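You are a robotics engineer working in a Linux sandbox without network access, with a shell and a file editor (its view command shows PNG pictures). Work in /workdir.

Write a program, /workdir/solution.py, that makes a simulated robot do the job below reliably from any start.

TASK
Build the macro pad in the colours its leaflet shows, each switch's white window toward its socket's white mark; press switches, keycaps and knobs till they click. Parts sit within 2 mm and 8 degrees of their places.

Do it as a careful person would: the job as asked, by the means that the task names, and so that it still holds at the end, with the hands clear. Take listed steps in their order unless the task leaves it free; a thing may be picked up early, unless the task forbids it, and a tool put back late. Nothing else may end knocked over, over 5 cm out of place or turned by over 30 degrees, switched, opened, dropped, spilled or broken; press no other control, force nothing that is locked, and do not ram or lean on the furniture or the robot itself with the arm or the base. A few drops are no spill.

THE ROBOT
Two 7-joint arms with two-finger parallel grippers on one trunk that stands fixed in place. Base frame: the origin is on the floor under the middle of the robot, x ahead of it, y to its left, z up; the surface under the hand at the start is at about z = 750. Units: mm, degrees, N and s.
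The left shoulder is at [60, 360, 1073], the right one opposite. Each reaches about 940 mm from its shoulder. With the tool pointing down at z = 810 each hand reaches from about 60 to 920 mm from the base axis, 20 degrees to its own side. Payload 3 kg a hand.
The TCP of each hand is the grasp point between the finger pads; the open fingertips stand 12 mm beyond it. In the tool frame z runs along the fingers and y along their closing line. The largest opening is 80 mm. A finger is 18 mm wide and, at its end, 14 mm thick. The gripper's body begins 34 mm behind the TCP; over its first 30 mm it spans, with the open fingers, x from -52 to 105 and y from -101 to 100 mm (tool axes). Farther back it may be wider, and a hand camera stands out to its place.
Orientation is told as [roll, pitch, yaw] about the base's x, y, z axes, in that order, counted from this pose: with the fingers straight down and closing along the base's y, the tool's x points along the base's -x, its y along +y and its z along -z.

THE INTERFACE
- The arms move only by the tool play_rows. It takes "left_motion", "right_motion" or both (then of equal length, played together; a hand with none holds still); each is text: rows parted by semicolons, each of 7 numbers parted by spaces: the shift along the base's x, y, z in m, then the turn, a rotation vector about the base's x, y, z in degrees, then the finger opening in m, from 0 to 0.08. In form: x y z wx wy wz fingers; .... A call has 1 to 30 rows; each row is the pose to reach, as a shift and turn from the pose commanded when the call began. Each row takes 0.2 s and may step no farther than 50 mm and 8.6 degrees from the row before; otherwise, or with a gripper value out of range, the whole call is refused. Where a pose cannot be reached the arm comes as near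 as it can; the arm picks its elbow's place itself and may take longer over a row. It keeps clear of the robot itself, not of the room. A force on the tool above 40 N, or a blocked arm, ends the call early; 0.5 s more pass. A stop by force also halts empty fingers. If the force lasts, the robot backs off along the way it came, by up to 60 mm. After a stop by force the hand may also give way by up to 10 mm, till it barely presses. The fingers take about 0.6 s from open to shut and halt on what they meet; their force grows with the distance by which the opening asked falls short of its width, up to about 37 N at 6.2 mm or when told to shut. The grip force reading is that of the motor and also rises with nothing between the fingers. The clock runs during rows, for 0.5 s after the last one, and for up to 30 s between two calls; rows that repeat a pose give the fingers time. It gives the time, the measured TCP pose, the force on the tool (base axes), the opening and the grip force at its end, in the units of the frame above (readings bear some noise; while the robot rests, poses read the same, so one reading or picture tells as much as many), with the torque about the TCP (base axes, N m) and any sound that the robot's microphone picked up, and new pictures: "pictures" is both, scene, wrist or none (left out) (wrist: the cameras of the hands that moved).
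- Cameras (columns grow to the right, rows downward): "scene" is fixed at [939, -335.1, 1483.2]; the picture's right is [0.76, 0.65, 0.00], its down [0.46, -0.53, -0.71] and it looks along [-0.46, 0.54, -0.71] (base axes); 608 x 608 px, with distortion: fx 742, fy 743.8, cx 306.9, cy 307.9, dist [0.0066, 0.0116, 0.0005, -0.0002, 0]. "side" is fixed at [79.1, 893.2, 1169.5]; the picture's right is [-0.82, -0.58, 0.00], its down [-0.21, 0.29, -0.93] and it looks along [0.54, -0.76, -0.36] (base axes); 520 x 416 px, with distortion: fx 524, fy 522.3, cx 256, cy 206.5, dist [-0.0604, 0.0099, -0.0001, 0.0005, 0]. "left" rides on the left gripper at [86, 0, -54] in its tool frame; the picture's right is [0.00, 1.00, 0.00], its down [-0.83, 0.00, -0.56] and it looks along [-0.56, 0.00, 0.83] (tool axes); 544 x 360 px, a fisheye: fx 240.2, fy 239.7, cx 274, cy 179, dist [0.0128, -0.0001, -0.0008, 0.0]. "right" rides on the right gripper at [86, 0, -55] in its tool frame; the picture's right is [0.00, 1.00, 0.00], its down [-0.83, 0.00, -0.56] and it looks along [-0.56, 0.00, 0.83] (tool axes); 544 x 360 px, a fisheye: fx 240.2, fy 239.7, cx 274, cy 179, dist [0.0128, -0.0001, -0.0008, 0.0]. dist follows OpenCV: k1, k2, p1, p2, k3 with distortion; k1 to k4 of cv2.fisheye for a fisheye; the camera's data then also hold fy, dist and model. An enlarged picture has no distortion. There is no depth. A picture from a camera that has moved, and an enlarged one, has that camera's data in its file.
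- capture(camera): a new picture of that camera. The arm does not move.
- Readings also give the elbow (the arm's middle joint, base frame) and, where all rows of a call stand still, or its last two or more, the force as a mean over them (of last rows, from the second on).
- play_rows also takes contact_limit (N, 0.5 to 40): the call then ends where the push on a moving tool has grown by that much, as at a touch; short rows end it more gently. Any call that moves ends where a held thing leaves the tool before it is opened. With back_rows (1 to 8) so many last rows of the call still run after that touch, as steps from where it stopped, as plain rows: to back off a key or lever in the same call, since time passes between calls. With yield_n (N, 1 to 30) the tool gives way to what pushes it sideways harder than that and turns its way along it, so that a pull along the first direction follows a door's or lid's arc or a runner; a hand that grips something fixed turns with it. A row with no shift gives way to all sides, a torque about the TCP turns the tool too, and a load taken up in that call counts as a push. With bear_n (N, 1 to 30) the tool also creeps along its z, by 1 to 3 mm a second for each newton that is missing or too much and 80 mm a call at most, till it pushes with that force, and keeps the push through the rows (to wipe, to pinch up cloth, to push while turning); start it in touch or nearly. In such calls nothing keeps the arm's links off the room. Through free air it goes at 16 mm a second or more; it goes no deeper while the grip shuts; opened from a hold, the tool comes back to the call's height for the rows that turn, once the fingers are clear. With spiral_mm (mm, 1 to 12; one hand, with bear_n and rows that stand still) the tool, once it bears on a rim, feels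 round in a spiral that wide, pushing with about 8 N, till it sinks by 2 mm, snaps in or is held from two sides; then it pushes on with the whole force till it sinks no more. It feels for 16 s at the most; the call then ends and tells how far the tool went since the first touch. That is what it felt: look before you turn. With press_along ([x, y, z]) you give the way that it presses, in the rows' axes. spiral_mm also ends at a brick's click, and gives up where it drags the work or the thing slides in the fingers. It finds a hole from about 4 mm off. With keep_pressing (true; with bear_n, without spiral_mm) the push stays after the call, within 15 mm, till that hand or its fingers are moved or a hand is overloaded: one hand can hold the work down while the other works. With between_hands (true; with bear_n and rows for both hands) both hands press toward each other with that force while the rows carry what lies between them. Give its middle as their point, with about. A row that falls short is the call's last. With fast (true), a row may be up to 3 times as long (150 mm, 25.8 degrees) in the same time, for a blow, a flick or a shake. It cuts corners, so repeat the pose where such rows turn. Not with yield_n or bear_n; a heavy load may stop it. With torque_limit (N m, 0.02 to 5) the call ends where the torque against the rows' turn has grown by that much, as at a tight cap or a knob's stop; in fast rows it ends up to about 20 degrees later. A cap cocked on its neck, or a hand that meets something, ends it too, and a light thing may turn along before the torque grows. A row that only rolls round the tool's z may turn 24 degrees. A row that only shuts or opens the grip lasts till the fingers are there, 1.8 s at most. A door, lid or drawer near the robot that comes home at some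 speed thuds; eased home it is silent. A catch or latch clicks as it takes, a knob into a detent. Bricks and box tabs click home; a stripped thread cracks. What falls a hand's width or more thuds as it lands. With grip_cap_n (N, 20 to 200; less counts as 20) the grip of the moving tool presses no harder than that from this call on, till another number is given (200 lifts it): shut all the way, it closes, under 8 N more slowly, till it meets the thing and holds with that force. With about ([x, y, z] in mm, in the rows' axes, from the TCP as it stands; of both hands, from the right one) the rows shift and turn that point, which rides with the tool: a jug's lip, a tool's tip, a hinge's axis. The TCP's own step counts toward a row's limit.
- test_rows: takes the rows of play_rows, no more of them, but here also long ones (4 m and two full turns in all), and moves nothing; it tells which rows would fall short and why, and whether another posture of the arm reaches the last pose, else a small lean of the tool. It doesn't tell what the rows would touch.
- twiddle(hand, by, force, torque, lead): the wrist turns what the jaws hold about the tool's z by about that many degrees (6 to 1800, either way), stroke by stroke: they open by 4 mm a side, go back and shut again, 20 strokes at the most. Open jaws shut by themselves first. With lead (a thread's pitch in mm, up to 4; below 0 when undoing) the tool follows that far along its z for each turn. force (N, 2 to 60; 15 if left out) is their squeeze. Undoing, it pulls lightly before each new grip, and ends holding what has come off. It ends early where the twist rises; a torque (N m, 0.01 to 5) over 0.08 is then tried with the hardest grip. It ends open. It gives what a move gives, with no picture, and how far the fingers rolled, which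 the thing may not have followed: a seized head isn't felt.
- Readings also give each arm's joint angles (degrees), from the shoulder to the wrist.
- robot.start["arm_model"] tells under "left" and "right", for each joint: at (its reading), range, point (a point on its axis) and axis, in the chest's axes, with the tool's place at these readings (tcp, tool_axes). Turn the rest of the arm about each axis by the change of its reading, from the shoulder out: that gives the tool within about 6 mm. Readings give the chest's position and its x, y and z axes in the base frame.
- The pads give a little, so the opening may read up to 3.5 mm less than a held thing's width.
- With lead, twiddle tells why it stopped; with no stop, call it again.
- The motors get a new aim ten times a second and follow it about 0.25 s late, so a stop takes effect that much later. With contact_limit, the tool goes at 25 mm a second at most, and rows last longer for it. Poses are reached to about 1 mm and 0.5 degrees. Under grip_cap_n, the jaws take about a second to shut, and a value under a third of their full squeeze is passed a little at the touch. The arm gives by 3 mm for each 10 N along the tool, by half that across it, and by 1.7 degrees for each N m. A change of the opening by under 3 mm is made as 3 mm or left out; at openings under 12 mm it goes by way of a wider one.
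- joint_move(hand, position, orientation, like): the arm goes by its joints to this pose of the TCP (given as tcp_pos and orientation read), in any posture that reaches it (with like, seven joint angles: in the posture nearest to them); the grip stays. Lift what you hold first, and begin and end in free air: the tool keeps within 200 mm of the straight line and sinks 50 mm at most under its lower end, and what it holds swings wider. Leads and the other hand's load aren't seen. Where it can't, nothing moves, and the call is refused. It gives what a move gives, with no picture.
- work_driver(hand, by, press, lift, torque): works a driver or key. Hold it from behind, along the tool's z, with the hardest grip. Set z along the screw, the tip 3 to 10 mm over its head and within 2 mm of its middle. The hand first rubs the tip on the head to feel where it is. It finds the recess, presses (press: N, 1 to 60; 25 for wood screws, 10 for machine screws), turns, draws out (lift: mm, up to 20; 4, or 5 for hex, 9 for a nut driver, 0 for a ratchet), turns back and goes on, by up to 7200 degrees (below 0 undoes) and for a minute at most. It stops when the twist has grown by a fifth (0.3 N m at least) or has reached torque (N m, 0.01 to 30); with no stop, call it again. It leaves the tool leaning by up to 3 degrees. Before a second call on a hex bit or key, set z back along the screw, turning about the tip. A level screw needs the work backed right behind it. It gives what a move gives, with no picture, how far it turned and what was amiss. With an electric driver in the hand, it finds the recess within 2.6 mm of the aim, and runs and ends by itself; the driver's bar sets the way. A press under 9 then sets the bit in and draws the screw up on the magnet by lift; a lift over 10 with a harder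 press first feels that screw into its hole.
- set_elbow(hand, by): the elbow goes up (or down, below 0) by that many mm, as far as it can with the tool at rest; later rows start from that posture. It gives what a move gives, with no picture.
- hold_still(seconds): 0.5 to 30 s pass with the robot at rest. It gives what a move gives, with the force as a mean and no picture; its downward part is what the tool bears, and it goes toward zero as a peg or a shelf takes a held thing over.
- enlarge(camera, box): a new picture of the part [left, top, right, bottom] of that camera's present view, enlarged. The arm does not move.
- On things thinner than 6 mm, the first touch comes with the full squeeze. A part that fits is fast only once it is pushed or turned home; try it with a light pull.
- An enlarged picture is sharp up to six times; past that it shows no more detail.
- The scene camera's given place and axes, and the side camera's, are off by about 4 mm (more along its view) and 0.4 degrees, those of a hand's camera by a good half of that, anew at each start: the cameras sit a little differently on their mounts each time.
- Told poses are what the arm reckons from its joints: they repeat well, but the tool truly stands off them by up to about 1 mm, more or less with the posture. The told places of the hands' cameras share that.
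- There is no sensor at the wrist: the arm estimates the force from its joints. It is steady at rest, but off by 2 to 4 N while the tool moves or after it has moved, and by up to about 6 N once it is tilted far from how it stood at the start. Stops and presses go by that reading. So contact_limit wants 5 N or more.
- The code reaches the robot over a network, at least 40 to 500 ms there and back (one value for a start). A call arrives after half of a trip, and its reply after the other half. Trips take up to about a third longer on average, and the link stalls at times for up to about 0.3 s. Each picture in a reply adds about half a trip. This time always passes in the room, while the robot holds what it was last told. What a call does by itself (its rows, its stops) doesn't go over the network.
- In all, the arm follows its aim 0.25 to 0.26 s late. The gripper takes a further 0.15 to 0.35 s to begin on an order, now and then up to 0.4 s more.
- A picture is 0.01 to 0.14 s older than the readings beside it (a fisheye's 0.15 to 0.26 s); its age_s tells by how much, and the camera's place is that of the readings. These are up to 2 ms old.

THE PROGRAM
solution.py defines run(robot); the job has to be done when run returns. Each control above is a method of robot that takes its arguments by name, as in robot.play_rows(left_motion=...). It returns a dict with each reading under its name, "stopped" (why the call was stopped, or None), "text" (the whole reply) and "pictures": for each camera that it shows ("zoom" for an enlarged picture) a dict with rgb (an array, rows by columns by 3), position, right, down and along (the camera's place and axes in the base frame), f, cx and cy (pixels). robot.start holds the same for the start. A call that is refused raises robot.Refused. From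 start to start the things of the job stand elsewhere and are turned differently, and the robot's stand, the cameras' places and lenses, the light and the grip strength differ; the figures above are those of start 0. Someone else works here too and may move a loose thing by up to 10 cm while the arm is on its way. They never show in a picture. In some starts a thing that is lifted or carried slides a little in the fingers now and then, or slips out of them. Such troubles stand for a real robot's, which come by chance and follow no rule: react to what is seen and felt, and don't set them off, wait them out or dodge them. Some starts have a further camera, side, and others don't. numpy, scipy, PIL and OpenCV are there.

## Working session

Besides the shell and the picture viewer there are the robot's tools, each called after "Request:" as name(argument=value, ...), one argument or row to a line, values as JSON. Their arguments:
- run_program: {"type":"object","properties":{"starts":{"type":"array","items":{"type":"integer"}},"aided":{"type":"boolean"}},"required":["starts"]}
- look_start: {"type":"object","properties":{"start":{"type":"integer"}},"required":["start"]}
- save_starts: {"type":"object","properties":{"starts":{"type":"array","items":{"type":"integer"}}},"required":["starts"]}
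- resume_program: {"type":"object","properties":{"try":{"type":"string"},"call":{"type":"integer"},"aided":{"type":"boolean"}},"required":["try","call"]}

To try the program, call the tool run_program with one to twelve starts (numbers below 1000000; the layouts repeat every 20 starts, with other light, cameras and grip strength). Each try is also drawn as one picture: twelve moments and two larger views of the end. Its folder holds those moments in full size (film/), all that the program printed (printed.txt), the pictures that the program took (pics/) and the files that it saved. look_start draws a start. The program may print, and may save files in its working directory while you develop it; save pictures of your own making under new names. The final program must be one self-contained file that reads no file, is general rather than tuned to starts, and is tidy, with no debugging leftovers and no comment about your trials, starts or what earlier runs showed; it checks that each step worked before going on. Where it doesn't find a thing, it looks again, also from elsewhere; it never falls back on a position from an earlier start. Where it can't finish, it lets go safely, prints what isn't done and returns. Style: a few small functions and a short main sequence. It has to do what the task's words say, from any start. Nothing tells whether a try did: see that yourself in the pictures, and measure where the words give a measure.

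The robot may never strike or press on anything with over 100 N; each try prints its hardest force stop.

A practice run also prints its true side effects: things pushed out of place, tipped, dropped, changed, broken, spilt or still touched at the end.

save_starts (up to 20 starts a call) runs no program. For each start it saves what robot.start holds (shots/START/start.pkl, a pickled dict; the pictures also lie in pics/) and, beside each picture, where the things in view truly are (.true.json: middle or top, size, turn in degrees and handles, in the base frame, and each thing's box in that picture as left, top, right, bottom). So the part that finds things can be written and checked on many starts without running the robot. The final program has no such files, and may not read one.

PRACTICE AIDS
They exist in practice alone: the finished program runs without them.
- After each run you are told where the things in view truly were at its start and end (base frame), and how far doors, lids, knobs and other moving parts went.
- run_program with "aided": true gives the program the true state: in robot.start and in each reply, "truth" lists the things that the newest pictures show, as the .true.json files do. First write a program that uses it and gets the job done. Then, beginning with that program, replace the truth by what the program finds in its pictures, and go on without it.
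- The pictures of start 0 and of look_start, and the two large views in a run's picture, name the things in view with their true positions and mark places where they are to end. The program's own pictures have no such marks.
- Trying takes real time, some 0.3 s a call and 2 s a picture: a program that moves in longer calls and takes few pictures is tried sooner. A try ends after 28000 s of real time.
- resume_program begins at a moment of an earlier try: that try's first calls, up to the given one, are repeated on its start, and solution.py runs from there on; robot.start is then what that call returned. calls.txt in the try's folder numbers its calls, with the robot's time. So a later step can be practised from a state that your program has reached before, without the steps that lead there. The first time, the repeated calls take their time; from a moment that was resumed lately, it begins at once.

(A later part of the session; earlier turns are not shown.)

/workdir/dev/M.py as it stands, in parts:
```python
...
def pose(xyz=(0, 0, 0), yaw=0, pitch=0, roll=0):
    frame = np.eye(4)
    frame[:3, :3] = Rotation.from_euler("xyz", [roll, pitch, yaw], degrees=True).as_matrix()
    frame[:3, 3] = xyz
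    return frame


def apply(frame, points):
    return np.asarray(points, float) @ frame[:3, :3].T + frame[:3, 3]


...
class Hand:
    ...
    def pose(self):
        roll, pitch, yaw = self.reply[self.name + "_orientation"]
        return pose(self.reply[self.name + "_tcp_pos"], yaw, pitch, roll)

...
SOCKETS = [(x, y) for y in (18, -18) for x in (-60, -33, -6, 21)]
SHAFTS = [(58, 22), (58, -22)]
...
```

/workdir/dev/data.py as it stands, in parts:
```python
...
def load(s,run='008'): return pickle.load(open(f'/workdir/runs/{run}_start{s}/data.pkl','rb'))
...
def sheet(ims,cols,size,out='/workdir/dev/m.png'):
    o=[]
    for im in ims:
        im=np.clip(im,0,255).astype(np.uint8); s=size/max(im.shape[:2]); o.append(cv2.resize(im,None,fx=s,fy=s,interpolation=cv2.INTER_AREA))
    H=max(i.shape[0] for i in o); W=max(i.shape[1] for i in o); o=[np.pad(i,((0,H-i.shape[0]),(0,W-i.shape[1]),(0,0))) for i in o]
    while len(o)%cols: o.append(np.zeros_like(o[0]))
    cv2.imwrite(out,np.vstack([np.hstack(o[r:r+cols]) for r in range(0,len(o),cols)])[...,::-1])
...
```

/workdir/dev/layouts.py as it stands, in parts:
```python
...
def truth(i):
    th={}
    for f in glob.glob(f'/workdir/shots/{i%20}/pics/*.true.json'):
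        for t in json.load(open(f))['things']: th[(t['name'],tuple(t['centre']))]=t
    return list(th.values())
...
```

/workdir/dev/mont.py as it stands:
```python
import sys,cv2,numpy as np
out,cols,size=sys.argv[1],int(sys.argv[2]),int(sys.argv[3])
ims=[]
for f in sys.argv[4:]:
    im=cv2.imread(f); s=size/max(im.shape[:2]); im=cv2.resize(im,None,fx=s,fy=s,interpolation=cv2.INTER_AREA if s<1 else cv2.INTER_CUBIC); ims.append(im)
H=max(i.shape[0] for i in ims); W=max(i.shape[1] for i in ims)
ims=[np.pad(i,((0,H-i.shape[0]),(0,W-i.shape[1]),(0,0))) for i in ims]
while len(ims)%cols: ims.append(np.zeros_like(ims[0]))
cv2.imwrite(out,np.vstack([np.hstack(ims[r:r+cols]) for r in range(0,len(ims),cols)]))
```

```bash
cd /workdir; cat dev/t_cal.py; echo ------; cat dev/t_shape.py; echo -----; cat dev/t_blob.py; echo -----; cat dev/t_leaf.py; echo ----; tail -n 130 solution.py
```

```text
import M,time
from M import *
from data import *
np.set_printoptions(suppress=True,linewidth=200,precision=2)
S=[(x,y) for y in(18,-18) for x in(-60,-33,-6,21)]
E=np.array(sum([rectangle(x,y,0,7.47,7.47,1)+rectangle(x,y+11.28,0,4.05,1.48,-1) for x,y in S],[]))
CAL={}
for s in (2,27,36,45,53):
    D=load(s); c=[t for t in D['truth'] if 'case' in t['name']][0]; case=pose([*c['centre'][:2],772.7],c['yaw'])
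    for h in('left','right'):
        if 'touch_'+h not in D: continue
        out=[]
        for idx in([0,1,2,3,4,5,6],[0,1,2,4],[0,4,6],[0,3,4,5]):
            V=[mkview(M,D['cal_%s%d'%(h,k)]) for k in idx]; t=time.time(); lock=idx==[0,3,4,5]
            st=case.copy(); st[2,3]=D['touch_'+h]
            f,q=fit(V,lambda e:E,st,[5,5,0 if lock else 5,0,0,3,4,4,4,.3,.3,.3],(7,5,3,1.5,.8)); C=np.linalg.inv(V[0].told)@V[0].pose
            out.append('dz %.2f q %.2f'%(f[2,3]-D['touch_'+h],q))
        CAL[s,h]=C; V=[mkview(M,D['cal_%s%d'%(h,k)],C) for k in (0,3,4,5)]
        print(s,h,out,C[:3,3],np.degrees(cv2.Rodrigues(C[:3,:3])[0].ravel()),f[:3,3],round(yaw_of(f),1),'%.2fs'%(time.time()-t),'spread',np.abs([(fit([v],lambda e:E,f,[5,5,5,0,0,3])[0]-f)[:3,3] for v in V]).max(0))
pickle.dump(CAL,open('CAL.pkl','wb'))
------
import M,time
from M import *
from data import *
from scipy.optimize import minimize
np.set_printoptions(suppress=True,linewidth=200,precision=2)
CAL=pickle.load(open('CAL.pkl','rb'))
def cap(p):
    w,w1,r,h,c=p; V=np.vstack([ring(w,r,0),ring(w1,r,h-c),ring(w1-.3*c,r,h-.3*c),ring(w1-c,r,h)]); return lambda e:np.array(outline(V,e))
def sw(p):
    w,r,h,c,y,hy,hx=p; V=np.vstack([ring(w,r,0,1),ring(w,r,h-c,1),ring(w-c,r,h,1)]); return lambda e:np.array(outline(V,e)+rectangle(0,y,h,hx,hy,-1,2))
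def knob(p):
    R,h,c,b=p; V=np.vstack([ring(R-b,R-b,0,6),ring(R,R,b,6),ring(R,R,h-c,6),ring(R-c,R-c,h,6)]); return lambda e:np.array(outline(V,e))
ims=[]
for names,hand,mk,p in((('orange','black','white','yellow'),'right',cap,[8.9,8.8,1,10,1.5]),(('red','blue'),'left',sw,[7.8,.5,6.6,1.1,5.95,2.25,4]),(('gold','silver'),'right',knob,[11,15,1,.5])):
    X=[]
    for s in (2,27,36,45,53):
        D=load(s)
        for n in names:
            if n in D: X.append([s,n,[mkview(M,D[n+k],CAL[s,hand]) for k in('_top','_near')],D[n]@pose(yaw=0),D['touch_'+hand]])
    def run(p,R=(1.5,.8)):
        m=mk(p); return [fit(x[2],m,x[3],[4,4,4,0,0,4*(mk is not knob)],R) for x in X]
    p=np.array(p,float)
    for it in range(2):
        for x,o in zip(X,run(p,(4,2,1,.6))): x[3]=o[0]
        for d in(.3,.1):
            best=np.mean([o[1] for o in run(p)])
            for i in range(len(p)):
                for sg in(1,-1):
                    while 1:
                        q=p.copy(); q[i]+=sg*d
                        if q[i]<.05: break
                        sc=np.mean([o[1] for o in run(q)])
                        if sc>best+.002: p,best=q,sc
                        else: break
    O=run(p,(2,1,.6)); print(names,p,'q',np.array([o[1] for o in O]),'\n z',np.array([o[0][2,3]-x[4] for o,x in zip(O,X)]))
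    for k in(0,1,3)[:2 if mk is not cap else 3]: ims+=[overlay(M,v,O[k][0],mk(p))[60:490,60:490] for v in X[k][2]]
sheet(ims[:2]+ims[4:],4,380)
-----
import M,time
from M import *
from data import *
np.set_printoptions(suppress=True,linewidth=200,precision=2)
ims=[]; rows={}
lin=lambda c:(np.asarray(c)/255)**2.2
for s in (1,2,27,36,45,53):
    D=load(s); T={t['name'].split()[0]+('' if 'cap' in t['name'] else str(i)):np.array(t['centre'][:2]) for i,t in enumerate(D['truth']) if 'case' not in t['name']}
    T['black']=(T['orange']+T['white'])/2; T['gold']=2*T['orange']-T['black']; T['silver']=2*T['green']-T['yellow']
    for k,y in((0,380),(2,-160)):
        v=mkview(M,D['survey%d'%k]); t=time.time(); P,S,pic,seen=blobs(v,[560,y,786],190); t=time.time()-t
        hsv=cv2.cvtColor(pic/255,cv2.COLOR_RGB2HSV); wood=seen&(hsv[...,0]>20)&(hsv[...,0]<48)&(hsv[...,1]>.4); W=np.median(lin(pic[wood]),0)
        im=pic.astype(np.uint8).copy(); im[wood]//=2; extra=[]
        for p,sc in zip(P,S):
            n=min(T,key=lambda n:np.linalg.norm(T[n]-p[:2])); d=np.linalg.norm(T[n]-p[:2]); q=(int(p[1]-y+190),int(p[0]-560+190))
            cv2.circle(im,q,14,(0,255,0) if d<8 else (255,0,255))
            if d<8: rows.setdefault(n.rstrip('0123456789'),[]).append(np.r_[d,sc*10,(np.median(lin(pic[q[1]-4:q[1]+5,q[0]-4:q[0]+5]).reshape(-1,3),0)/W*[.55,.3,.11])**(1/2.2)])
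            else: extra.append(round(float(sc*10),2))
        print(s,k,'%.2fs'%t,W**(1/2.2),len(extra),sorted(extra)[-3:]); ims.append(im)
for n,r in rows.items(): r=np.array(r); print(n,len(r),'min',r.min(0),'mean',r.mean(0),'max',r.max(0))
sheet(ims[2:10],4,381)
-----
import M
from M import *
from data import *
from scipy.optimize import minimize
np.set_printoptions(suppress=True,linewidth=200,precision=2)
CAL=pickle.load(open('CAL.pkl','rb'))
def rect(v,F,s=1,w=230,h0=-15,h1=320):
    U,V=np.meshgrid(np.arange(-w,w,1/s),np.arange(h1,h0,-1/s)); return v.colours(v.pixels(apply(F,np.stack([U,V,0*U],-1))))
def frame(p,y): return pose([p[0],y,750],-90+p[2])@pose(roll=p[1])
for s in (27,2,36,53,45):
    D=load(s); a,b=[mkview(M,D[k],CAL[s,'left']) for k in('leaflet_far','leaflet')]; c=[t for t in D['truth'] if 'case' in t['name']][0]['centre']; g=[t for t in D['truth'] if 'green' in t['name']][0]['centre']
    def cost(p,blur):
        A,B=[cv2.GaussianBlur(rect(v,frame(p,c[1]),.5,170,25,140).mean(2),None,blur) for v in(a,b)]; A=A-cv2.blur(A,(25,25)); B=B-cv2.blur(B,(25,25)); return -np.corrcoef(A.ravel(),B.ravel())[0,1]
    p=min(([x,t,0] for x in g[0]+np.arange(50,100,3) for t in range(45,80,4)),key=lambda p:cost(p,1.5))
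    o=minimize(cost,p,args=(.7,),method='Nelder-Mead',options=dict(initial_simplex=np.array(p)+np.vstack([np.zeros(3),np.eye(3)*2]))); print(s,c,g,o.x,o.fun)
    if s==27:
        im=np.clip(rect(b,frame(o.x,c[1]),2.5),0,255).astype(np.uint8)
        for u in range(-220,230,20): cv2.putText(im,str(u),(int((u+230)*2.5),im.shape[0]-5),0,.35,(255,255,0)); cv2.line(im,(int((u+230)*2.5),im.shape[0]-30),(int((u+230)*2.5),im.shape[0]),(255,255,0))
        for u in range(0,320,20): cv2.putText(im,str(u),(0,int((320-u)*2.5)),0,.35,(255,255,0)); cv2.line(im,(0,int((320-u)*2.5)),(30,int((320-u)*2.5)),(255,255,0))
        cv2.imwrite('m.png',im[...,::-1])
----
import cv2
import numpy as np
from scipy.ndimage import gaussian_filter1d, maximum_filter
from scipy.optimize import least_squares, linear_sum_assignment
from scipy.spatial.transform import Rotation


def pose(xyz=(0, 0, 0), yaw=0, pitch=0, roll=0):
    frame = np.eye(4)
    frame[:3, :3] = Rotation.from_euler("xyz", [roll, pitch, yaw], degrees=True).as_matrix()
    frame[:3, 3] = xyz
    return frame


def apply(frame, points):
    return np.asarray(points, float) @ frame[:3, :3].T + frame[:3, 3]


def yaw_of(frame):
    return np.degrees(np.arctan2(frame[1, 0], frame[0, 0]))


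def wrap(angle, middle=0):
    return (angle - middle + 180) % 360 - 180 + middle


def camera_pose(picture):
    frame = np.eye(4)
    frame[:3] = np.array([picture[key] for key in ("right", "down", "along", "position")]).T
    return frame


class View:
    def __init__(self, picture, correction):
        self.rgb = picture["rgb"].astype(np.float32)
        self.focal, self.centre = picture["f"], np.array([picture["cx"], picture["cy"]])
        self.told = camera_pose(picture)
        self.pose = self.told @ correction

    def pixels(self, points, camera=None):
        local = apply(np.linalg.inv(self.pose if camera is None else camera), points)
        return self.centre + self.focal * local[..., :2] / np.maximum(local[..., 2:], 1)

    def colours(self, pixels):
        flat = pixels.reshape(-1, pixels.shape[-2], 2).astype(np.float32)
        found = cv2.remap(self.rgb, flat, None, cv2.INTER_LINEAR, borderMode=cv2.BORDER_REPLICATE)
        return found.reshape(pixels.shape[:-1] + (3,))


class Hand:
    def __init__(self, robot, name):
        self.robot, self.name, self.side = robot, name, 1 if name == "left" else -1
        self.reply, self.opening, self.correction = robot.start, 80, np.eye(4)
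        self.lens = robot.start["pictures"][name]
        self.mount = np.linalg.inv(self.pose) @ camera_pose(self.lens)
        self.aim = self.pose

    @property
    def pose(self):
        roll, pitch, yaw = self.reply[self.name + "_orientation"]
        return pose(self.reply[self.name + "_tcp_pos"], yaw, pitch, roll)

    @property
    def gap(self):
        return self.reply[self.name + "_finger_gap"]

    def move(self, target=None, opening=None, step=40, rest=1, **options):
        target = self.aim if target is None else target
        self.opening = self.opening if opening is None else opening
        shift = target[:3, 3] - self.aim[:3, 3]
        turn = Rotation.from_matrix(target[:3, :3] @ self.aim[:3, :3].T).as_rotvec(degrees=True)
        count = int(max(np.linalg.norm(shift) / step, np.linalg.norm(turn) / 8)) + 1
        shares = np.minimum(np.arange(1, count + rest + 1) / count, 1)
        rows = [[*share * shift / 1000, *share * turn, self.opening / 1000] for share in shares]
        motion = "; ".join(" ".join(f"{value:.6f}" for value in row) for row in rows)
        self.reply = self.robot.play_rows(**{self.name + "_motion": motion}, **options)
        arrived = not self.reply["stopped"] and np.linalg.norm((self.pose - target)[:3, 3]) < 2.5
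        self.aim = target if arrived else self.pose
        return arrived

    def look(self, points):
        local = apply(np.linalg.inv(self.pose @ self.mount @ self.correction), points)
        off_axis = np.linalg.norm(local[:, :2], axis=1, keepdims=True)
        angle = np.arctan2(off_axis, local[:, 2:])
        radius = angle if self.lens.get("model") == "fisheye" else np.tan(np.minimum(angle, 1.3))
        pixels = [self.lens["cx"], self.lens["cy"]] + self.lens["f"] * radius * local[:, :2] / off_axis
        size = np.array(self.lens["rgb"].shape[1::-1])
        low, high = np.clip(pixels.min(0), 0, size - 40), np.clip(pixels.max(0), 40, size)
        box = [int(value) for value in (*low, *np.maximum(high, low + 40))]
        return View(self.robot.enlarge(camera=self.name, box=box)["pictures"]["zoom"], self.correction)


def box_corners(frame, half_x, half_y, low=0, high=0):
    return apply(frame, [[x, y, z] for x in (-half_x, half_x) for y in (-half_y, half_y) for z in (low, high)])
import pickle
def run(robot):
    T=robot.start['truth']; c=[t for t in T if 'case' in t['name']][0]; case=pose([*c['centre'][:2],772.7],c['yaw']); cx,cy=c['centre'][:2]
    L,R=Hand(robot,'left'),Hand(robot,'right'); D={'truth':T}
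    def keep(k,h,pts):
        v=h.look(pts); D[k]=dict(rgb=v.rgb.astype(np.uint8),focal=v.focal,centre=v.centre,told=v.told,tool=h.pose,q=h.reply[h.name+'_joint angles'])
    R.move(pose([420,-450,1020]))
    for k,y in enumerate((380,110,-160)):
        h=L if k<2 else R
        if k==2: L.move(pose([420,450,1020]))
        h.move(pose([560,y,1030],0,20)); keep('survey%d'%k,h,box_corners(pose([560,y,780]),170,170))
        if k==1:
            h.move(pose([480,y,990],0,-25)); keep('leaflet_far',h,box_corners(pose([690,y,850]),60,300,-100,100))
            h.move(pose([cx-20,cy,930],0,-30)); keep('leaflet',h,box_corners(pose([cx+190,cy,860]),0,240,-130,130))
    for h in (R,L):
        s=h.side; mid=apply(case,[-10,0,0])
        if h is L: R.move(pose([420,-450,1020]))
        if np.hypot(cx-60,cy-360*s)>740: continue
        h.move(pose(mid+[0,0,120]))
        for k,(yaw,pitch,off,z) in enumerate([(45*s,0,0,70),(0,30,20,110),(0,-15,-40,60),(-45*s,0,0,70),(-90*s,0,0,70),(-125*s,0,0,70),(-90*s,25,30,100)]):
            h.move(pose(mid,yaw)@pose([off,0,z],0,pitch),rest=2); keep('cal_%s%d'%(h.name,k),h,box_corners(case@pose([-20,2,0]),55,36))
        yaw=wrap(c['yaw']*2,-90*s)/2; spot=pose(apply(case,[42,0,0]),yaw)
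        h.move(spot@pose([0,0,35]),opening=0,rest=2); h.move(spot@pose([0,0,20])); h.move(spot@pose([0,0,6]),step=1,contact_limit=6); D['touch_'+h.name]=h.pose[2,3]-12
        h.move(spot@pose([0,0,80]),opening=30)
        if h is R:
            g=[t for t in T if 'green' in t['name']][0]['centre']; o=[t for t in T if 'orange' in t['name']][0]['centre']
            parts=[('silver',[g[0],g[1]-49,774]),('gold',[o[0],o[1]-49,774]),('orange',[*o[:2],774]),('black',[o[0],o[1]+49,774]),('white',[o[0],o[1]+98,774]),('yellow',[g[0],g[1]+49,774])]
        else:
            parts=[(n,[*[t for t in T if n+' key switch' in t['name']][0]['centre'][:2],786.5]) for n in('red','blue')]
        for n,p in parts:
            P=pose(p,-90*s)
            h.move(P@pose([55,0,55]),rest=2); keep(n+'_top',h,box_corners(P,25,25,0,12))
            h.move(P@pose([0,0,38]),rest=2); keep(n+'_near',h,box_corners(P,20,20,0,12)); D[n]=P
        h.move(P@pose([0,0,150]))
    pickle.dump(D,open('data.pkl','wb'))
```

View /workdir/start0/pics/000_scene.png

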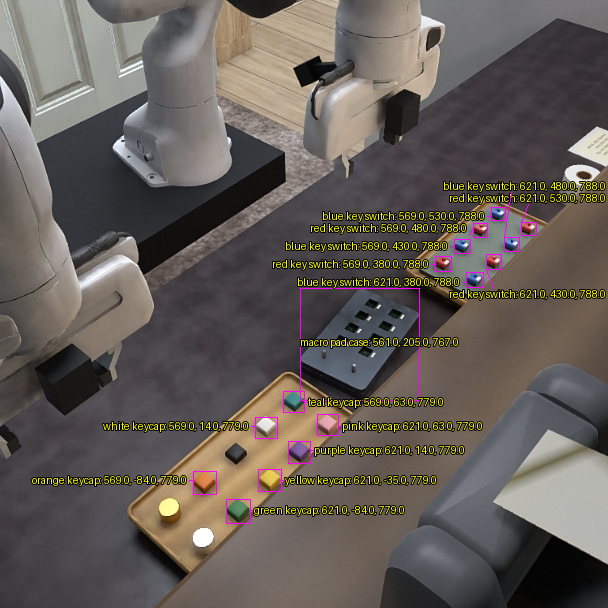

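View /workdir/dev/m.png

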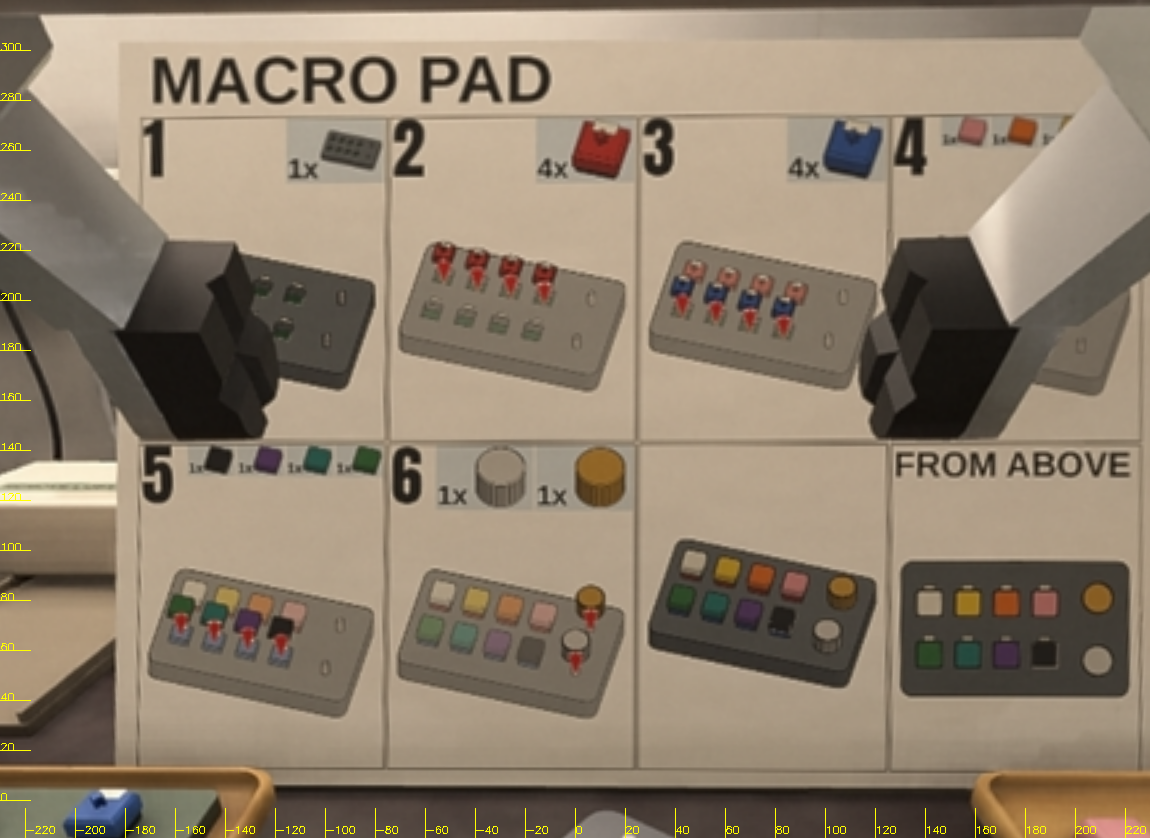

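```bash
cd /workdir/dev; cat > t_show.py <<'E'
from data import *
D=load(27)
print(D.keys())
for k in ('survey0','leaflet','cal_left0','red_top'): print(k,D[k]['rgb'].shape,D[k]['focal'])
sheet([D[k]['rgb'] for k in ('survey0','survey1','survey2','leaflet','cal_left0','cal_left4')],3,520,'/workdir/dev/m2.png')
E
python t_show.py; nproc; free -g
```

```text
dict_keys(['truth', 'survey0', 'survey1', 'leaflet_far', 'leaflet', 'survey2', 'cal_right0', 'cal_right1', 'cal_right2', 'cal_right3', 'cal_right4', 'cal_right5', 'cal_right6', 'touch_right', 'silver_top', 'silver_near', 'silver', 'gold_top', 'gold_near', 'gold', 'orange_top', 'orange_near', 'orange', 'black_top', 'black_near', 'black', 'white_top', 'white_near', 'white', 'yellow_top', 'yellow_near', 'yellow', 'cal_left0', 'cal_left1', 'cal_left2', 'cal_left3', 'cal_left4', 'cal_left5', 'cal_left6', 'touch_left', 'red_top', 'red_near', 'red', 'blue_top', 'blue_near', 'blue'])
survey0 (544, 544, 3) 473.3
leaflet (544, 544, 3) 294.6
cal_left0 (544, 544, 3) 656.3
red_top (544, 544, 3) 910.9
2
               total        used        free      shared  buff/cache   available
Mem:               3           0           3           0           0           3
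Swap:              0           0           0
```

View /workdir/dev/m2.png

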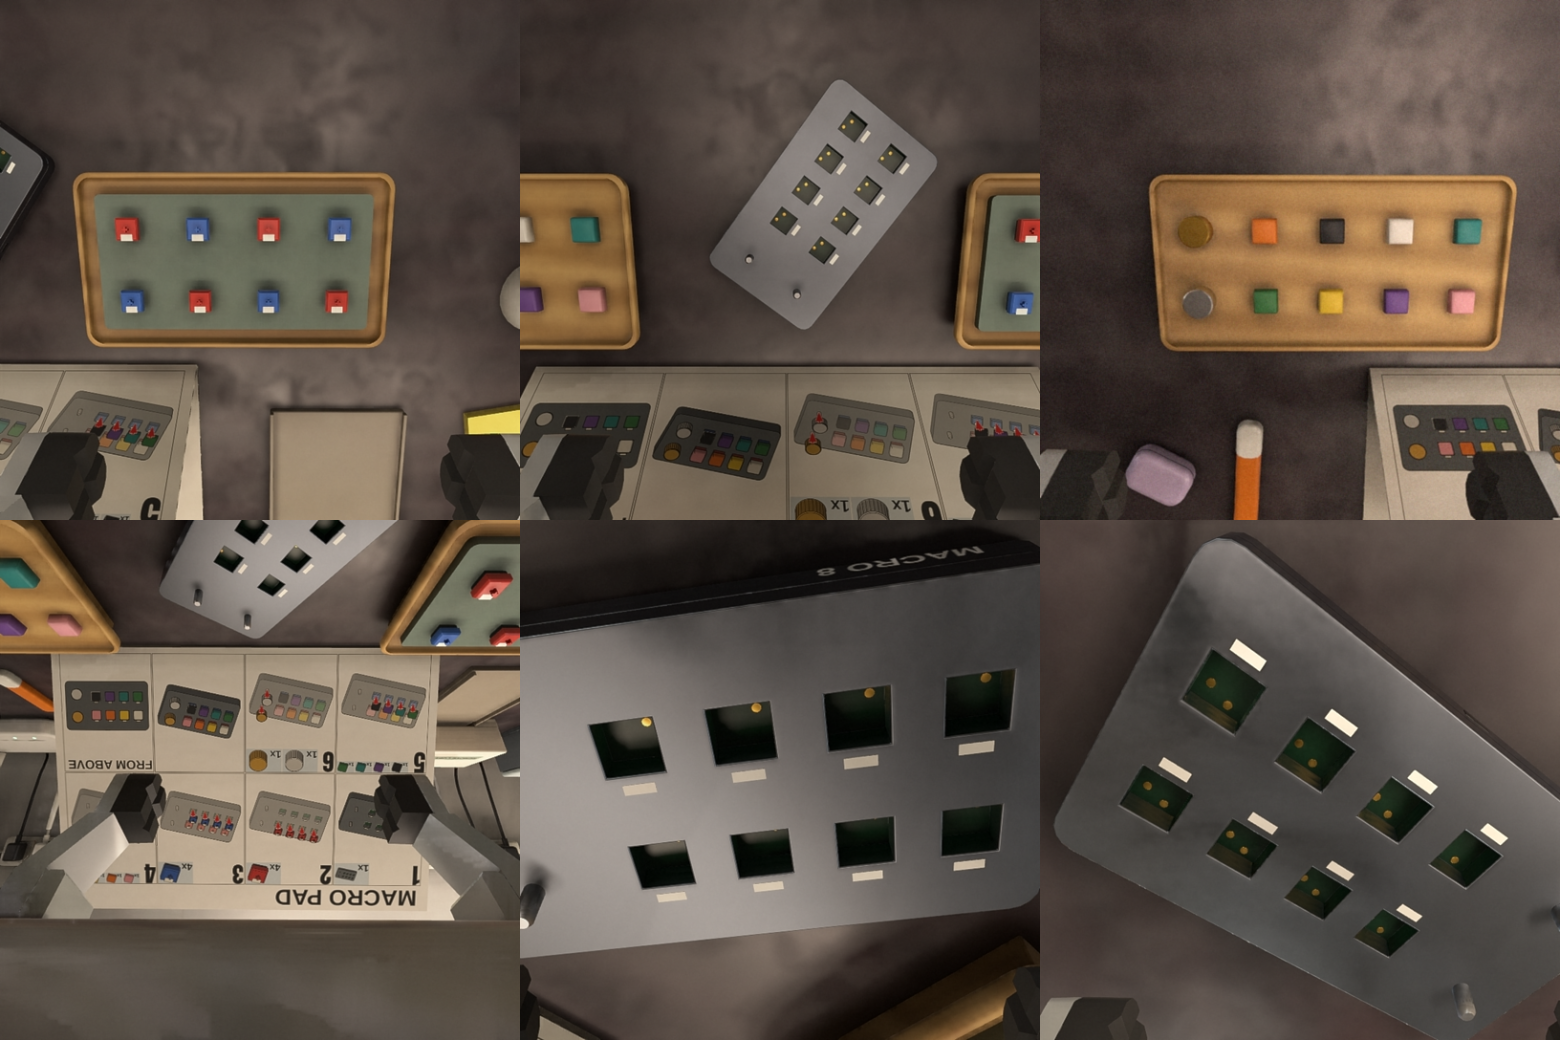

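```bash
cd /workdir; ls runs/007_start0 runs/007_start0/pics | head -80; cat runs/007_start0/printed.txt | cut -c1-220 | head -90
```

```text
runs/007_start0:
calls.txt
done0.pkl
done0.png
done1.pkl
done1.png
done2.pkl
done2.png
done3.pkl
done3.png
done4.pkl
done4.png
done5.pkl
done5.png
done6.pkl
done6.png
done7.pkl
done7.png
film
film.png
held0.pkl
held0.png
held6.pkl
held6.png
hover0.pkl
hover0.png
hover6.pkl
hover6.png
log.txt
pics
printed.txt
solution.py

runs/007_start0/pics:
143_left.json
143_left.png
151_right.json
151_right.png
152_zoom.json
152_zoom.png
156_right.json
156_right.png
157_zoom.json
157_zoom.png
164_right.json
164_right.png
165_zoom.json
165_zoom.png
170_right.json
170_right.png
174_right.json
174_right.png
181_right.json
181_right.png
182_zoom.json
182_zoom.png
188_right.json
188_right.png
191_right.json
191_right.png
198_right.json
198_right.png
199_zoom.json
199_zoom.png
205_right.json
205_right.png
208_right.json
208_right.png
215_right.json
215_right.png
216_zoom.json
216_zoom.png
221_right.json
221_right.png
225_right.json
225_right.png
231_right.json
231_right.png
232_zoom.json
232_zoom.png
```

```bash
cd /workdir; python dev/mont.py dev/m.png 3 520 runs/007_start0/held0.png runs/007_start0/hover0.png runs/007_start0/done5.png runs/007_start0/held6.png runs/007_start0/hover6.png runs/007_start0/pics/232_zoom.png; cut -c1-200 runs/007_start0/log.txt | sed -n 1,40p; tail -n 45 runs/007_start0/solution.py
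```

```text
--- 0 (0, 0) at pick [569.2, 14.3, 787.6] F [-1.0, -0.6, 1.4] gap 32.0 0.2 []
shut [569.1, 14.3, 787.6] F [-1.1, -0.6, 1.6] gap 17.3 37.3 []
lift [568.9, 13.9, 822.5] F [-0.8, -0.2, 0.2] gap 17.3 36.7 []
hover [-2.6 -2.3 34.1] [566.9, 264.6, 806.8] F [-0.5, -1.0, 1.1] gap 17.1 37.2 ['right hand out of reach, approached as f']
touch [-2.6 -3.  23.6] [566.9, 263.9, 796.3] F [0.2, -1.1, 1.4] gap 17.3 37.2 ['right hand out of reach, approached as f']
press 10 [-2.2 -2.9 23.6] [567.3, 264.0, 796.3] F [0.3, -1.3, 1.9] gap 17.1 37.3 ['stopped in row 5 (right hand): the force']
press 18 [-1.9 -2.1 23.4] [567.6, 264.8, 796.1] F [-0.1, -1.7, 2.1] gap 17.3 37.1 ['stopped in row 9 (right hand): the force']
press 28 [-1.9 -2.8 23.3] [567.6, 264.1, 796.0] F [0.9, -0.8, 4.3] gap 17.3 36.8 ['stopped in row 12 (right hand): the forc']
open [566.8, 263.6, 796.0] F [0.4, -0.6, 2.1] gap 23.2 0.1 []
up [566.9, 263.8, 825.6] F [-0.4, -0.6, 1.6] gap 23.2 0.1 []
--- 1 (0.6, 0) at pick [621.0, -34.6, 788.1] F [1.0, -0.5, 1.6] gap 32.2 0.0 []
shut [621.0, -34.7, 788.0] F [1.0, -0.6, 2.2] gap 17.1 37.3 []
lift [620.7, -34.8, 823.3] F [-0.2, -1.3, 0.2] gap 17.1 36.9 []
hover [ 0.3 -0.4 27.8] [573.9, 239.2, 800.5] F [0.0, -0.8, 1.9] gap 16.6 36.9 []
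touch [ 1.  -0.3 25.1] [574.6, 239.3, 797.8] F [-0.3, -0.5, 2.3] gap 16.6 37.0 ['stopped in row 4 (right hand): the force']
press 10 [ 1.2 -0.  25.1] [574.8, 239.6, 797.8] F [-0.6, -0.8, 2.3] gap 16.6 37.4 ['stopped in row 6 (right hand): the force']
press 18 [ 1.3 -0.2 25. ] [574.9, 239.4, 797.7] F [-0.5, -1.1, 3.6] gap 16.6 37.0 ['stopped in row 9 (right hand): the force']
press 28 [ 1.3  0.1 23.2] [574.9, 239.7, 795.9] F [0.4, 0.3, 2.7] gap 16.6 37.3 ['heard: snap', 'stopped in row 11 (right hand): the forc']
open [574.0, 239.0, 795.7] F [1.0, -0.4, 0.6] gap 23.6 0.1 []
up [574.0, 238.9, 825.1] F [-0.8, -1.2, 0.3] gap 23.6 0.2 []
--- 2 (0, 0.6) at pick [568.8, -84.9, 787.1] F [-1.0, -0.6, 1.1] gap 32.6 0.0 []
shut [568.8, -85.0, 787.2] F [-0.9, -0.6, 1.1] gap 17.3 36.9 []
lift [568.9, -85.3, 821.2] F [-0.1, -0.3, -0.5] gap 17.3 36.6 []
hover [-1.1  0.9 29.1] [577.0, 214.5, 801.8] F [-0.1, -1.4, 1.4] gap 17.1 37.2 []
touch [ 0.4 -0.5 21.2] [578.5, 213.1, 793.9] F [-1.0, -0.2, 1.6] gap 17.1 37.1 ['stopped in row 7 (right hand): the force']
press 10 [ 0.6 -0.5 21.2] [578.7, 213.1, 793.9] F [-0.9, -0.3, 1.7] gap 17.1 37.1 ['stopped in row 5 (right hand): the force']
press 18 [ 0.6 -0.5 21.2] [578.7, 213.1, 793.9] F [-1.8, -0.7, 1.4] gap 17.1 37.4 ['stopped in row 8 (right hand): the force']
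press 28 [ 0.6 -0.5 21.3] [578.7, 213.1, 794.0] F [-1.0, -0.7, 1.4] gap 17.1 36.6 ['stopped in row 12 (right hand): the forc']
open [578.7, 212.8, 793.0] F [-0.5, -0.5, 1.4] gap 23.0 0.1 []
up [578.2, 213.0, 822.5] F [0.0, -0.6, 1.7] gap 23.0 0.0 []
--- 3 (1.2, 0) at pick [620.9, 64.2, 792.5] F [-6.8, -1.1, 16.0] gap 32.2 0.0 []
shut [623.2, 63.3, 793.0] F [-1.6, -0.4, 15.1] gap 16.4 37.9 []
lift [620.1, 61.6, 818.3] F [0.1, -1.3, 0.4] gap 16.4 37.0 []
hover [-0.4 -0.1 29. ] [581.3, 185.5, 801.7] F [-0.1, -0.7, 1.5] gap 16.4 37.3 []
touch [ 0.1 -0.  26.9] [581.8, 185.6, 799.6] F [-1.1, -0.6, 1.7] gap 16.4 37.0 ['stopped in row 3 (right hand): the force']
press 10 [ 0.6  0.3 26.9] [582.3, 185.9, 799.6] F [-0.7, -0.8, 1.4] gap 16.4 36.9 ['stopped in row 6 (right hand): the force']
press 18 [ 0.7 -0.  26.7] [582.4, 185.6, 799.4] F [-0.7, -0.7, 2.5] gap 16.4 36.8 ['stopped in row 9 (right hand): the force']
press 28 [ 0.3  0.4 23.5] [582.0, 186.0, 796.2] F [-0.2, -1.3, 2.2] gap 16.6 37.7 ['heard: snap', 'stopped in row 12 (right hand): the forc']
open [581.5, 185.6, 795.9] F [-0.5, -0.6, 1.3] gap 23.6 0.0 []
up [582.0, 185.6, 826.1] F [0.1, -0.6, 0.6] gap 23.6 0.0 []
        s.last=s.r.play_rows(**{s.n+'_motion':';'.join(' '.join('%.6f'%v for v in r) for r in rows)},**kw)
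        s.p,s.R,s.gap=p,R,gap
        if s.last['stopped'] or 'bear_n' in kw or np.linalg.norm(s.meas()[0]-s.p)>3: s.sync()
        return s.last
    def show(s,tag=''):
        l=s.last;n=s.n
        print(tag,l[n+'_tcp_pos'],'F',l[n+'_force'],'gap',l[n+'_finger_gap'],l[n+'_grip_force'],[x[:40] for x in l['text'].split('\n') if not x.startswith(('left_','right_','chest','t:','left j','right j','stops so'))],file=LOG,flush=True)
def keep(name,pic):
    pickle.dump(pic,open(name+'.pkl','wb')); cv2.imwrite(name+'.png',pic['rgb'][...,::-1])
def project(pic,P):
    d=np.atleast_2d(P)-pic['position']; x,y,z=d@pic['right'],d@pic['down'],d@pic['along']
    if pic.get('model')=='fisheye':
        r=np.hypot(x,y)+1e-9; t=np.arctan2(r,z); k=pic['dist']; t=t*(1+k[0]*t**2+k[1]*t**4+k[2]*t**6+k[3]*t**8); u,v=x/r*t,y/r*t
    else: u,v=x/z,y/z
    return np.c_[pic['cx']+pic['f']*u,pic['cy']+pic.get('fy',pic['f'])*v]
def zoom(robot,cam,pic,P,half):
    u,v=project(pic,P)[0]
    u=np.clip(u,half,544-half); v=np.clip(v,half,360-half)
    r=robot.enlarge(camera=cam,box=[int(u-half),int(v-half),int(u+half),int(v+half)])
    return r['pictures']['zoom']

LOG=None
def zbox(robot,cam,pic,P):
    q=project(pic,P); a,b=q.min(0),q.max(0); c=(a+b)/2; h=min(179,max(b-a)/2+3)
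    u=np.clip(c[0],h,544-h); v=np.clip(c[1],h,360-h)
    return robot.enlarge(camera=cam,box=[int(u-h),int(v-h),int(u+h),int(v+h)])['pictures']['zoom']
def run(robot):
    global LOG; LOG=open('log.txt','w')
    L=Arm(robot,'left'); L.go([450,400,1000],rz(0)); A=Arm(robot,'right'); A.last=L.last; A.sync()
    c=np.array([560.6,204.9,772.7]); cy=-81.5
    jobs=[((569,14),(-60,18),(0,0)),((621,-35),(-33,18),(.6,0)),((569,-84),(-6,18),(0,.6)),((621,63),(21,18),(1.2,0)),((569,63),(-33,-18),(0,-1.2)),((621,14),(-6,-18),(-2,0)),((569,-133),(58,22),(0,0)),((621,-133),(58,-22),(1,0))]
    A.go([569,14,900])
    for k,(p,s,off) in enumerate(jobs):
        p=np.array([*p,787.5]); s=c+rz(cy)@[s[0]+off[0],s[1]+off[1],0]
        A.go(p+[0,0,40],rz(0),gap=32); A.go(p+[0,0,3]); e=p-A.meas()[0]; A.go(A.p+e); A.show('--- %d %s at pick'%(k,off))
        A.go(gap=0); A.show('shut'); A.go(A.p+[0,0,35],pictures='wrist'); A.show('lift'); pic=A.last['pictures']['right']
        if k in(0,6): keep('held%d'%k,zoom(robot,'right',pic,A.p+[0,0,-10],40))
        A.go(s+[0,0,55],rz(cy+180)); A.go(s+[0,0,34]); A.go(A.p+(s+[0,0,29]-A.meas()[0]),pictures='wrist'); pic=A.last['pictures']['right']; A.show('hover %s'%(A.meas()[0]-s).round(1))
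        if k in(0,6): keep('hover%d'%k,zoom(robot,'right',pic,A.p+[0,0,-16],50))
        A.go(A.p+(s+[0,0,10]-A.meas()[0]),step=2,contact_limit=5); A.show('touch %s'%(A.meas()[0]-s).round(1))
        for f in(10,18,28):
            A.go(A.p+[0,0,-18],step=1.5,contact_limit=f); A.show('press %d %s'%(f,(A.meas()[0]-s).round(1)))
            if 'snap' in A.last['text']: break
        A.go(gap=23.5,hold=2); A.show('open'); A.go(A.p+[0,0,30],pictures='wrist'); pic=A.last['pictures']['right']; A.show('up')
        keep('done%d'%k,zoom(robot,'right',pic,s+[0,0,10],45))
```

View /workdir/dev/m.png

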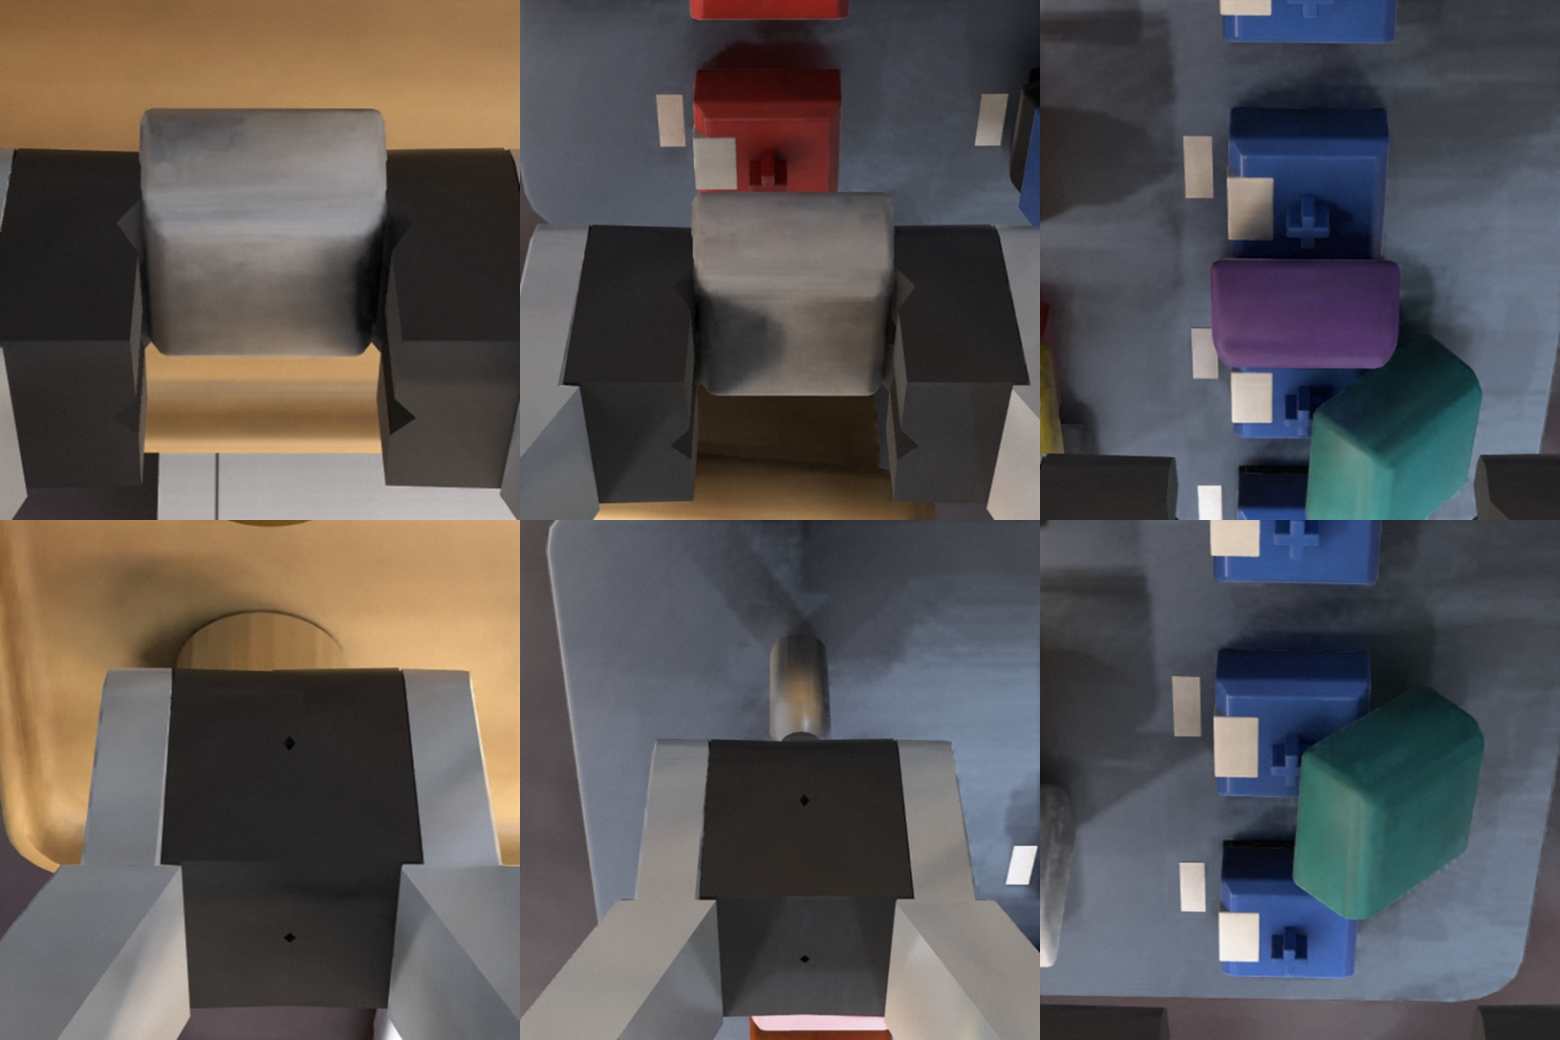

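```bash
cd /workdir/dev; cat layouts.py | head -12; cat > t_clear.py <<'E'
import json,glob,numpy as np
from M import *
import io,contextlib
with contextlib.redirect_stdout(io.StringIO()):
    from layouts import truth
for i in range(20):
    T=truth(i); T=T.values() if isinstance(T,dict) else T
    c=[t for t in T if 'case' in t['name']][0]; far=max(t['centre'][0] for t in T if 'switch' in t['name'])
    case=pose([*c['centre'][:2],772.7],c['yaw'])
    ext=max(apply(case@pose([x,y,0]),[[a,b,0] for a in(-25,25) for b in(-100,100)])[:,0].max() for x,y in SOCKETS+SHAFTS)
    cap=[t['centre'][1] for t in T if 'keycap' in t['name']]; sw=[t['centre'][1] for t in T if 'switch' in t['name']]
    print(i,c['centre'][:2],c['yaw'],'far',far,'case-far',c['centre'][0]-far,'body-far %.0f'%(ext-far),'cap',max(cap)-c['centre'][1],'sw',min(sw)-c['centre'][1])
E
python t_clear.py; python t_leaf.py; python - <<'E'
import pickle,json
d=json.load(open('/workdir/shots/0/pics/000_scene.true.json')) if 0 else None
E
ls ../shots/0/pics; head -c 900 ../shots/0/pics/*scene.true.json
```

```text
import json,glob,numpy as np
def truth(i):
    th={}
    for f in glob.glob(f'/workdir/shots/{i%20}/pics/*.true.json'):
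        for t in json.load(open(f))['things']: th[(t['name'],tuple(t['centre']))]=t
    return list(th.values())
if __name__=='__main__':
  for i in range(20):
    T=truth(i); c=[t for t in T if 'case' in t['name']][0]; a=np.radians(c['yaw']); R=np.array([[np.cos(a),-np.sin(a)],[np.sin(a),np.cos(a)]])
    S=np.array([[x,y] for x in(-60,21) for y in(-18,18)])@R.T+c['centre'][:2]; K=np.array([[58,22],[58,-22]])@R.T+c['centre'][:2]
    sw=np.array([t['centre'][:2] for t in T if 'switch' in t['name']]); cp=np.array([t['centre'][:2] for t in T if 'cap' in t['name']])
    g=np.array([t['centre'][:2] for t in T if 'green' in t['name']][0]); kn=g+[0,-49]
0 [561.0, 205.0] -82.0 far 621.0 case-far -60.0 body-far 72 cap -142.0 sw 175.0
1 [513.0, 109.0] 112.0 far 571.0 case-far -58.0 body-far 83 cap -146.0 sw 171.0
2 [612.0, 36.0] -1.0 far 671.0 case-far -59.0 body-far 26 cap -119.0 sw 194.0
3 [580.0, 100.0] 79.0 far 621.0 case-far -41.0 body-far 95 cap -155.0 sw 180.0
4 [533.0, 191.0] -167.0 far 621.0 case-far -88.0 body-far 21 cap -128.0 sw 189.0
5 [613.0, 219.0] -104.0 far 671.0 case-far -58.0 body-far 77 cap -156.0 sw 161.0
6 [531.0, 139.0] 163.0 far 621.0 case-far -90.0 body-far 26 cap -176.0 sw 141.0
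7 [507.0, 134.0] -37.0 far 571.0 case-far -64.0 body-far 76 cap -171.0 sw 146.0
8 [492.0, 81.0] -106.0 far 571.0 case-far -79.0 body-far 58 cap -168.0 sw 149.0
9 [537.0, 80.0] 86.0 far 621.0 case-far -84.0 body-far 43 cap -167.0 sw 150.0
10 [462.0, 126.0] -61.0 far 572.0 case-far -110.0 body-far 37 cap -163.0 sw 160.0
11 [500.0, 233.0] 77.0 far 571.0 case-far -71.0 body-far 67 cap -170.0 sw 147.0
12 [548.0, 160.0] -42.0 far 627.0 case-far -79.0 body-far 64 cap -147.0 sw 202.0
13 [586.0, 37.0] -19.0 far 677.0 case-far -91.0 body-far 27 cap -124.0 sw 193.0
14 [551.0, 32.0] -103.0 far 571.0 case-far -20.0 body-far 114 cap -169.0 sw 148.0
15 [513.0, 130.0] 140.0 far 571.0 case-far -58.0 body-far 83 cap -177.0 sw 150.0
16 [466.0, 1.0] 75.0 far 578.0 case-far -112.0 body-far 27 cap -138.0 sw 172.0
17 [488.0, 122.0] -38.0 far 571.0 case-far -83.0 body-far 58 cap -159.0 sw 158.0
18 [509.0, 0.0] -147.0 far 575.0 case-far -66.0 body-far 70 cap -137.0 sw 190.0
19 [478.0, 166.0] 125.0 far 576.0 case-far -98.0 body-far 47 cap -153.0 sw 173.0
27 [507.0, 134.0, 767.0] [571.0, -184.0, 779.0] [629.19  59.97   0.56] -0.9778694550790884
2 [612.0, 36.0, 767.0] [675.0, -230.0, 779.0] [732.81  61.41   0.09] -0.9907213532554537
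36 [466.0, 1.0, 767.0] [571.0, -284.0, 779.0] [627.68  59.74  -0.31] -0.9867550702683535
53 [586.0, 37.0, 767.0] [671.0, -234.0, 779.0] [722.73  59.93  -1.19] -0.9933943680111016
45 [613.0, 219.0, 767.0] [671.0, -84.0, 779.0] [729.67  60.11   0.27] -0.9523479297625025
000_left.json
000_left.png
000_left.true.json
000_right.json
000_right.png
000_right.true.json
000_scene.json
000_scene.png
000_scene.true.json
000_side.json
000_side.png
000_side.true.json
{"time_s": 0.0, "things": [{"name": "macro pad case", "centre": [561.0, 205.0, 767.0], "size": [160.0, 95.0, 34.0], "yaw": -82.0, "tilt": 0, "foot_top_z": [750.0, 784.0], "box": [300, 288, 419, 400]}, {"name": "red key switch", "centre": [621.0, 530.0, 788.0], "size": [16.0, 16.0, 18.0], "yaw": -90.0, "tilt": 0, "foot_top_z": [778.0, 797.0], "box": [521, 222, 536, 235]}, {"name": "white keycap", "centre": [569.0, 14.0, 779.0], "size": [18.0, 18.0, 10.0], "yaw": -90.0, "tilt": 0, "foot_top_z": [774.0, 784.0], "box": [255, 417, 277, 438]}, {"name": "red key switch", "centre": [569.0, 480.0, 788.0], "size": [16.0, 16.0, 18.0], "yaw": -90.0, "tilt": 0, "foot_top_z": [778.0, 797.0], "box": [473, 223, 487, 237]}, {"name": "yellow keycap", "centre": [621.0, -35.0, 779.0], "size": [18.0, 18.0, 10.0], "yaw": -90.0, "tilt": 0, "foot_top_z": [774.0, 784.0], "box": [258, 469, 281, 491]}, {"name": "r
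```

```bash
cd /workdir; python dev/mont.py dev/m.png 3 520 shots/14/pics/000_scene.png shots/14/pics/000_right.png shots/14/pics/000_left.png shots/3/pics/000_scene.png shots/3/pics/000_right.png shots/3/pics/000_left.png; ls shots/14/pics; python - <<'E'
import pickle
d=pickle.load(open('/workdir/shots/14/start.pkl','rb')); print(d.keys()); print(d['text'][:1500])
E
```

```text
000_left.json
000_left.png
000_left.true.json
000_right.json
000_right.png
000_right.true.json
000_scene.json
000_scene.png
000_scene.true.json
000_side.json
000_side.png
000_side.true.json
dict_keys(['stopped', 'text', 't', 'left_tcp_pos', 'left_orientation', 'left_force', 'left_moment', 'left_finger_gap', 'left_grip_force', 'left_joint angles', 'left_elbow', 'right_tcp_pos', 'right_orientation', 'right_force', 'right_moment', 'right_finger_gap', 'right_grip_force', 'right_joint angles', 'right_elbow', 'chest position', 'chest axes', 'pictures', 'arm_model'])
t: 0.0
left_tcp_pos: [570.5, 157.6, 1030.1]
left_orientation: [0.0, 0.0, 0.0]
left_force: [0.0, 0.0, 0.0]
left_moment: [0.0, 0.0, 0.0]
left_finger_gap: 80.0
left_grip_force: 0.1
left_joint angles: [14.8, 2.7, 6.9, 121.5, -0.4, 55.8, 21.9]
left_elbow: [150.7, 326.0, 1385.0]
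right_tcp_pos: [513.8, -364.5, 1011.6]
right_orientation: [0.0, 0.0, 0.0]
right_force: [0.0, 0.0, 0.0]
right_moment: [0.0, 0.0, 0.0]
right_finger_gap: 80.0
right_grip_force: 0.1
right_joint angles: [-0.2, -11.7, -0.4, 141.2, -0.1, 50.5, -0.5]
right_elbow: [77.1, -361.0, 1398.9]
chest position: [0.2, -0.1, 1073.0]
chest axes: [[1.0, 0.0, 0.0], [0.0, 1.0, 0.0], [0.0, 0.0, 1.0]]
```

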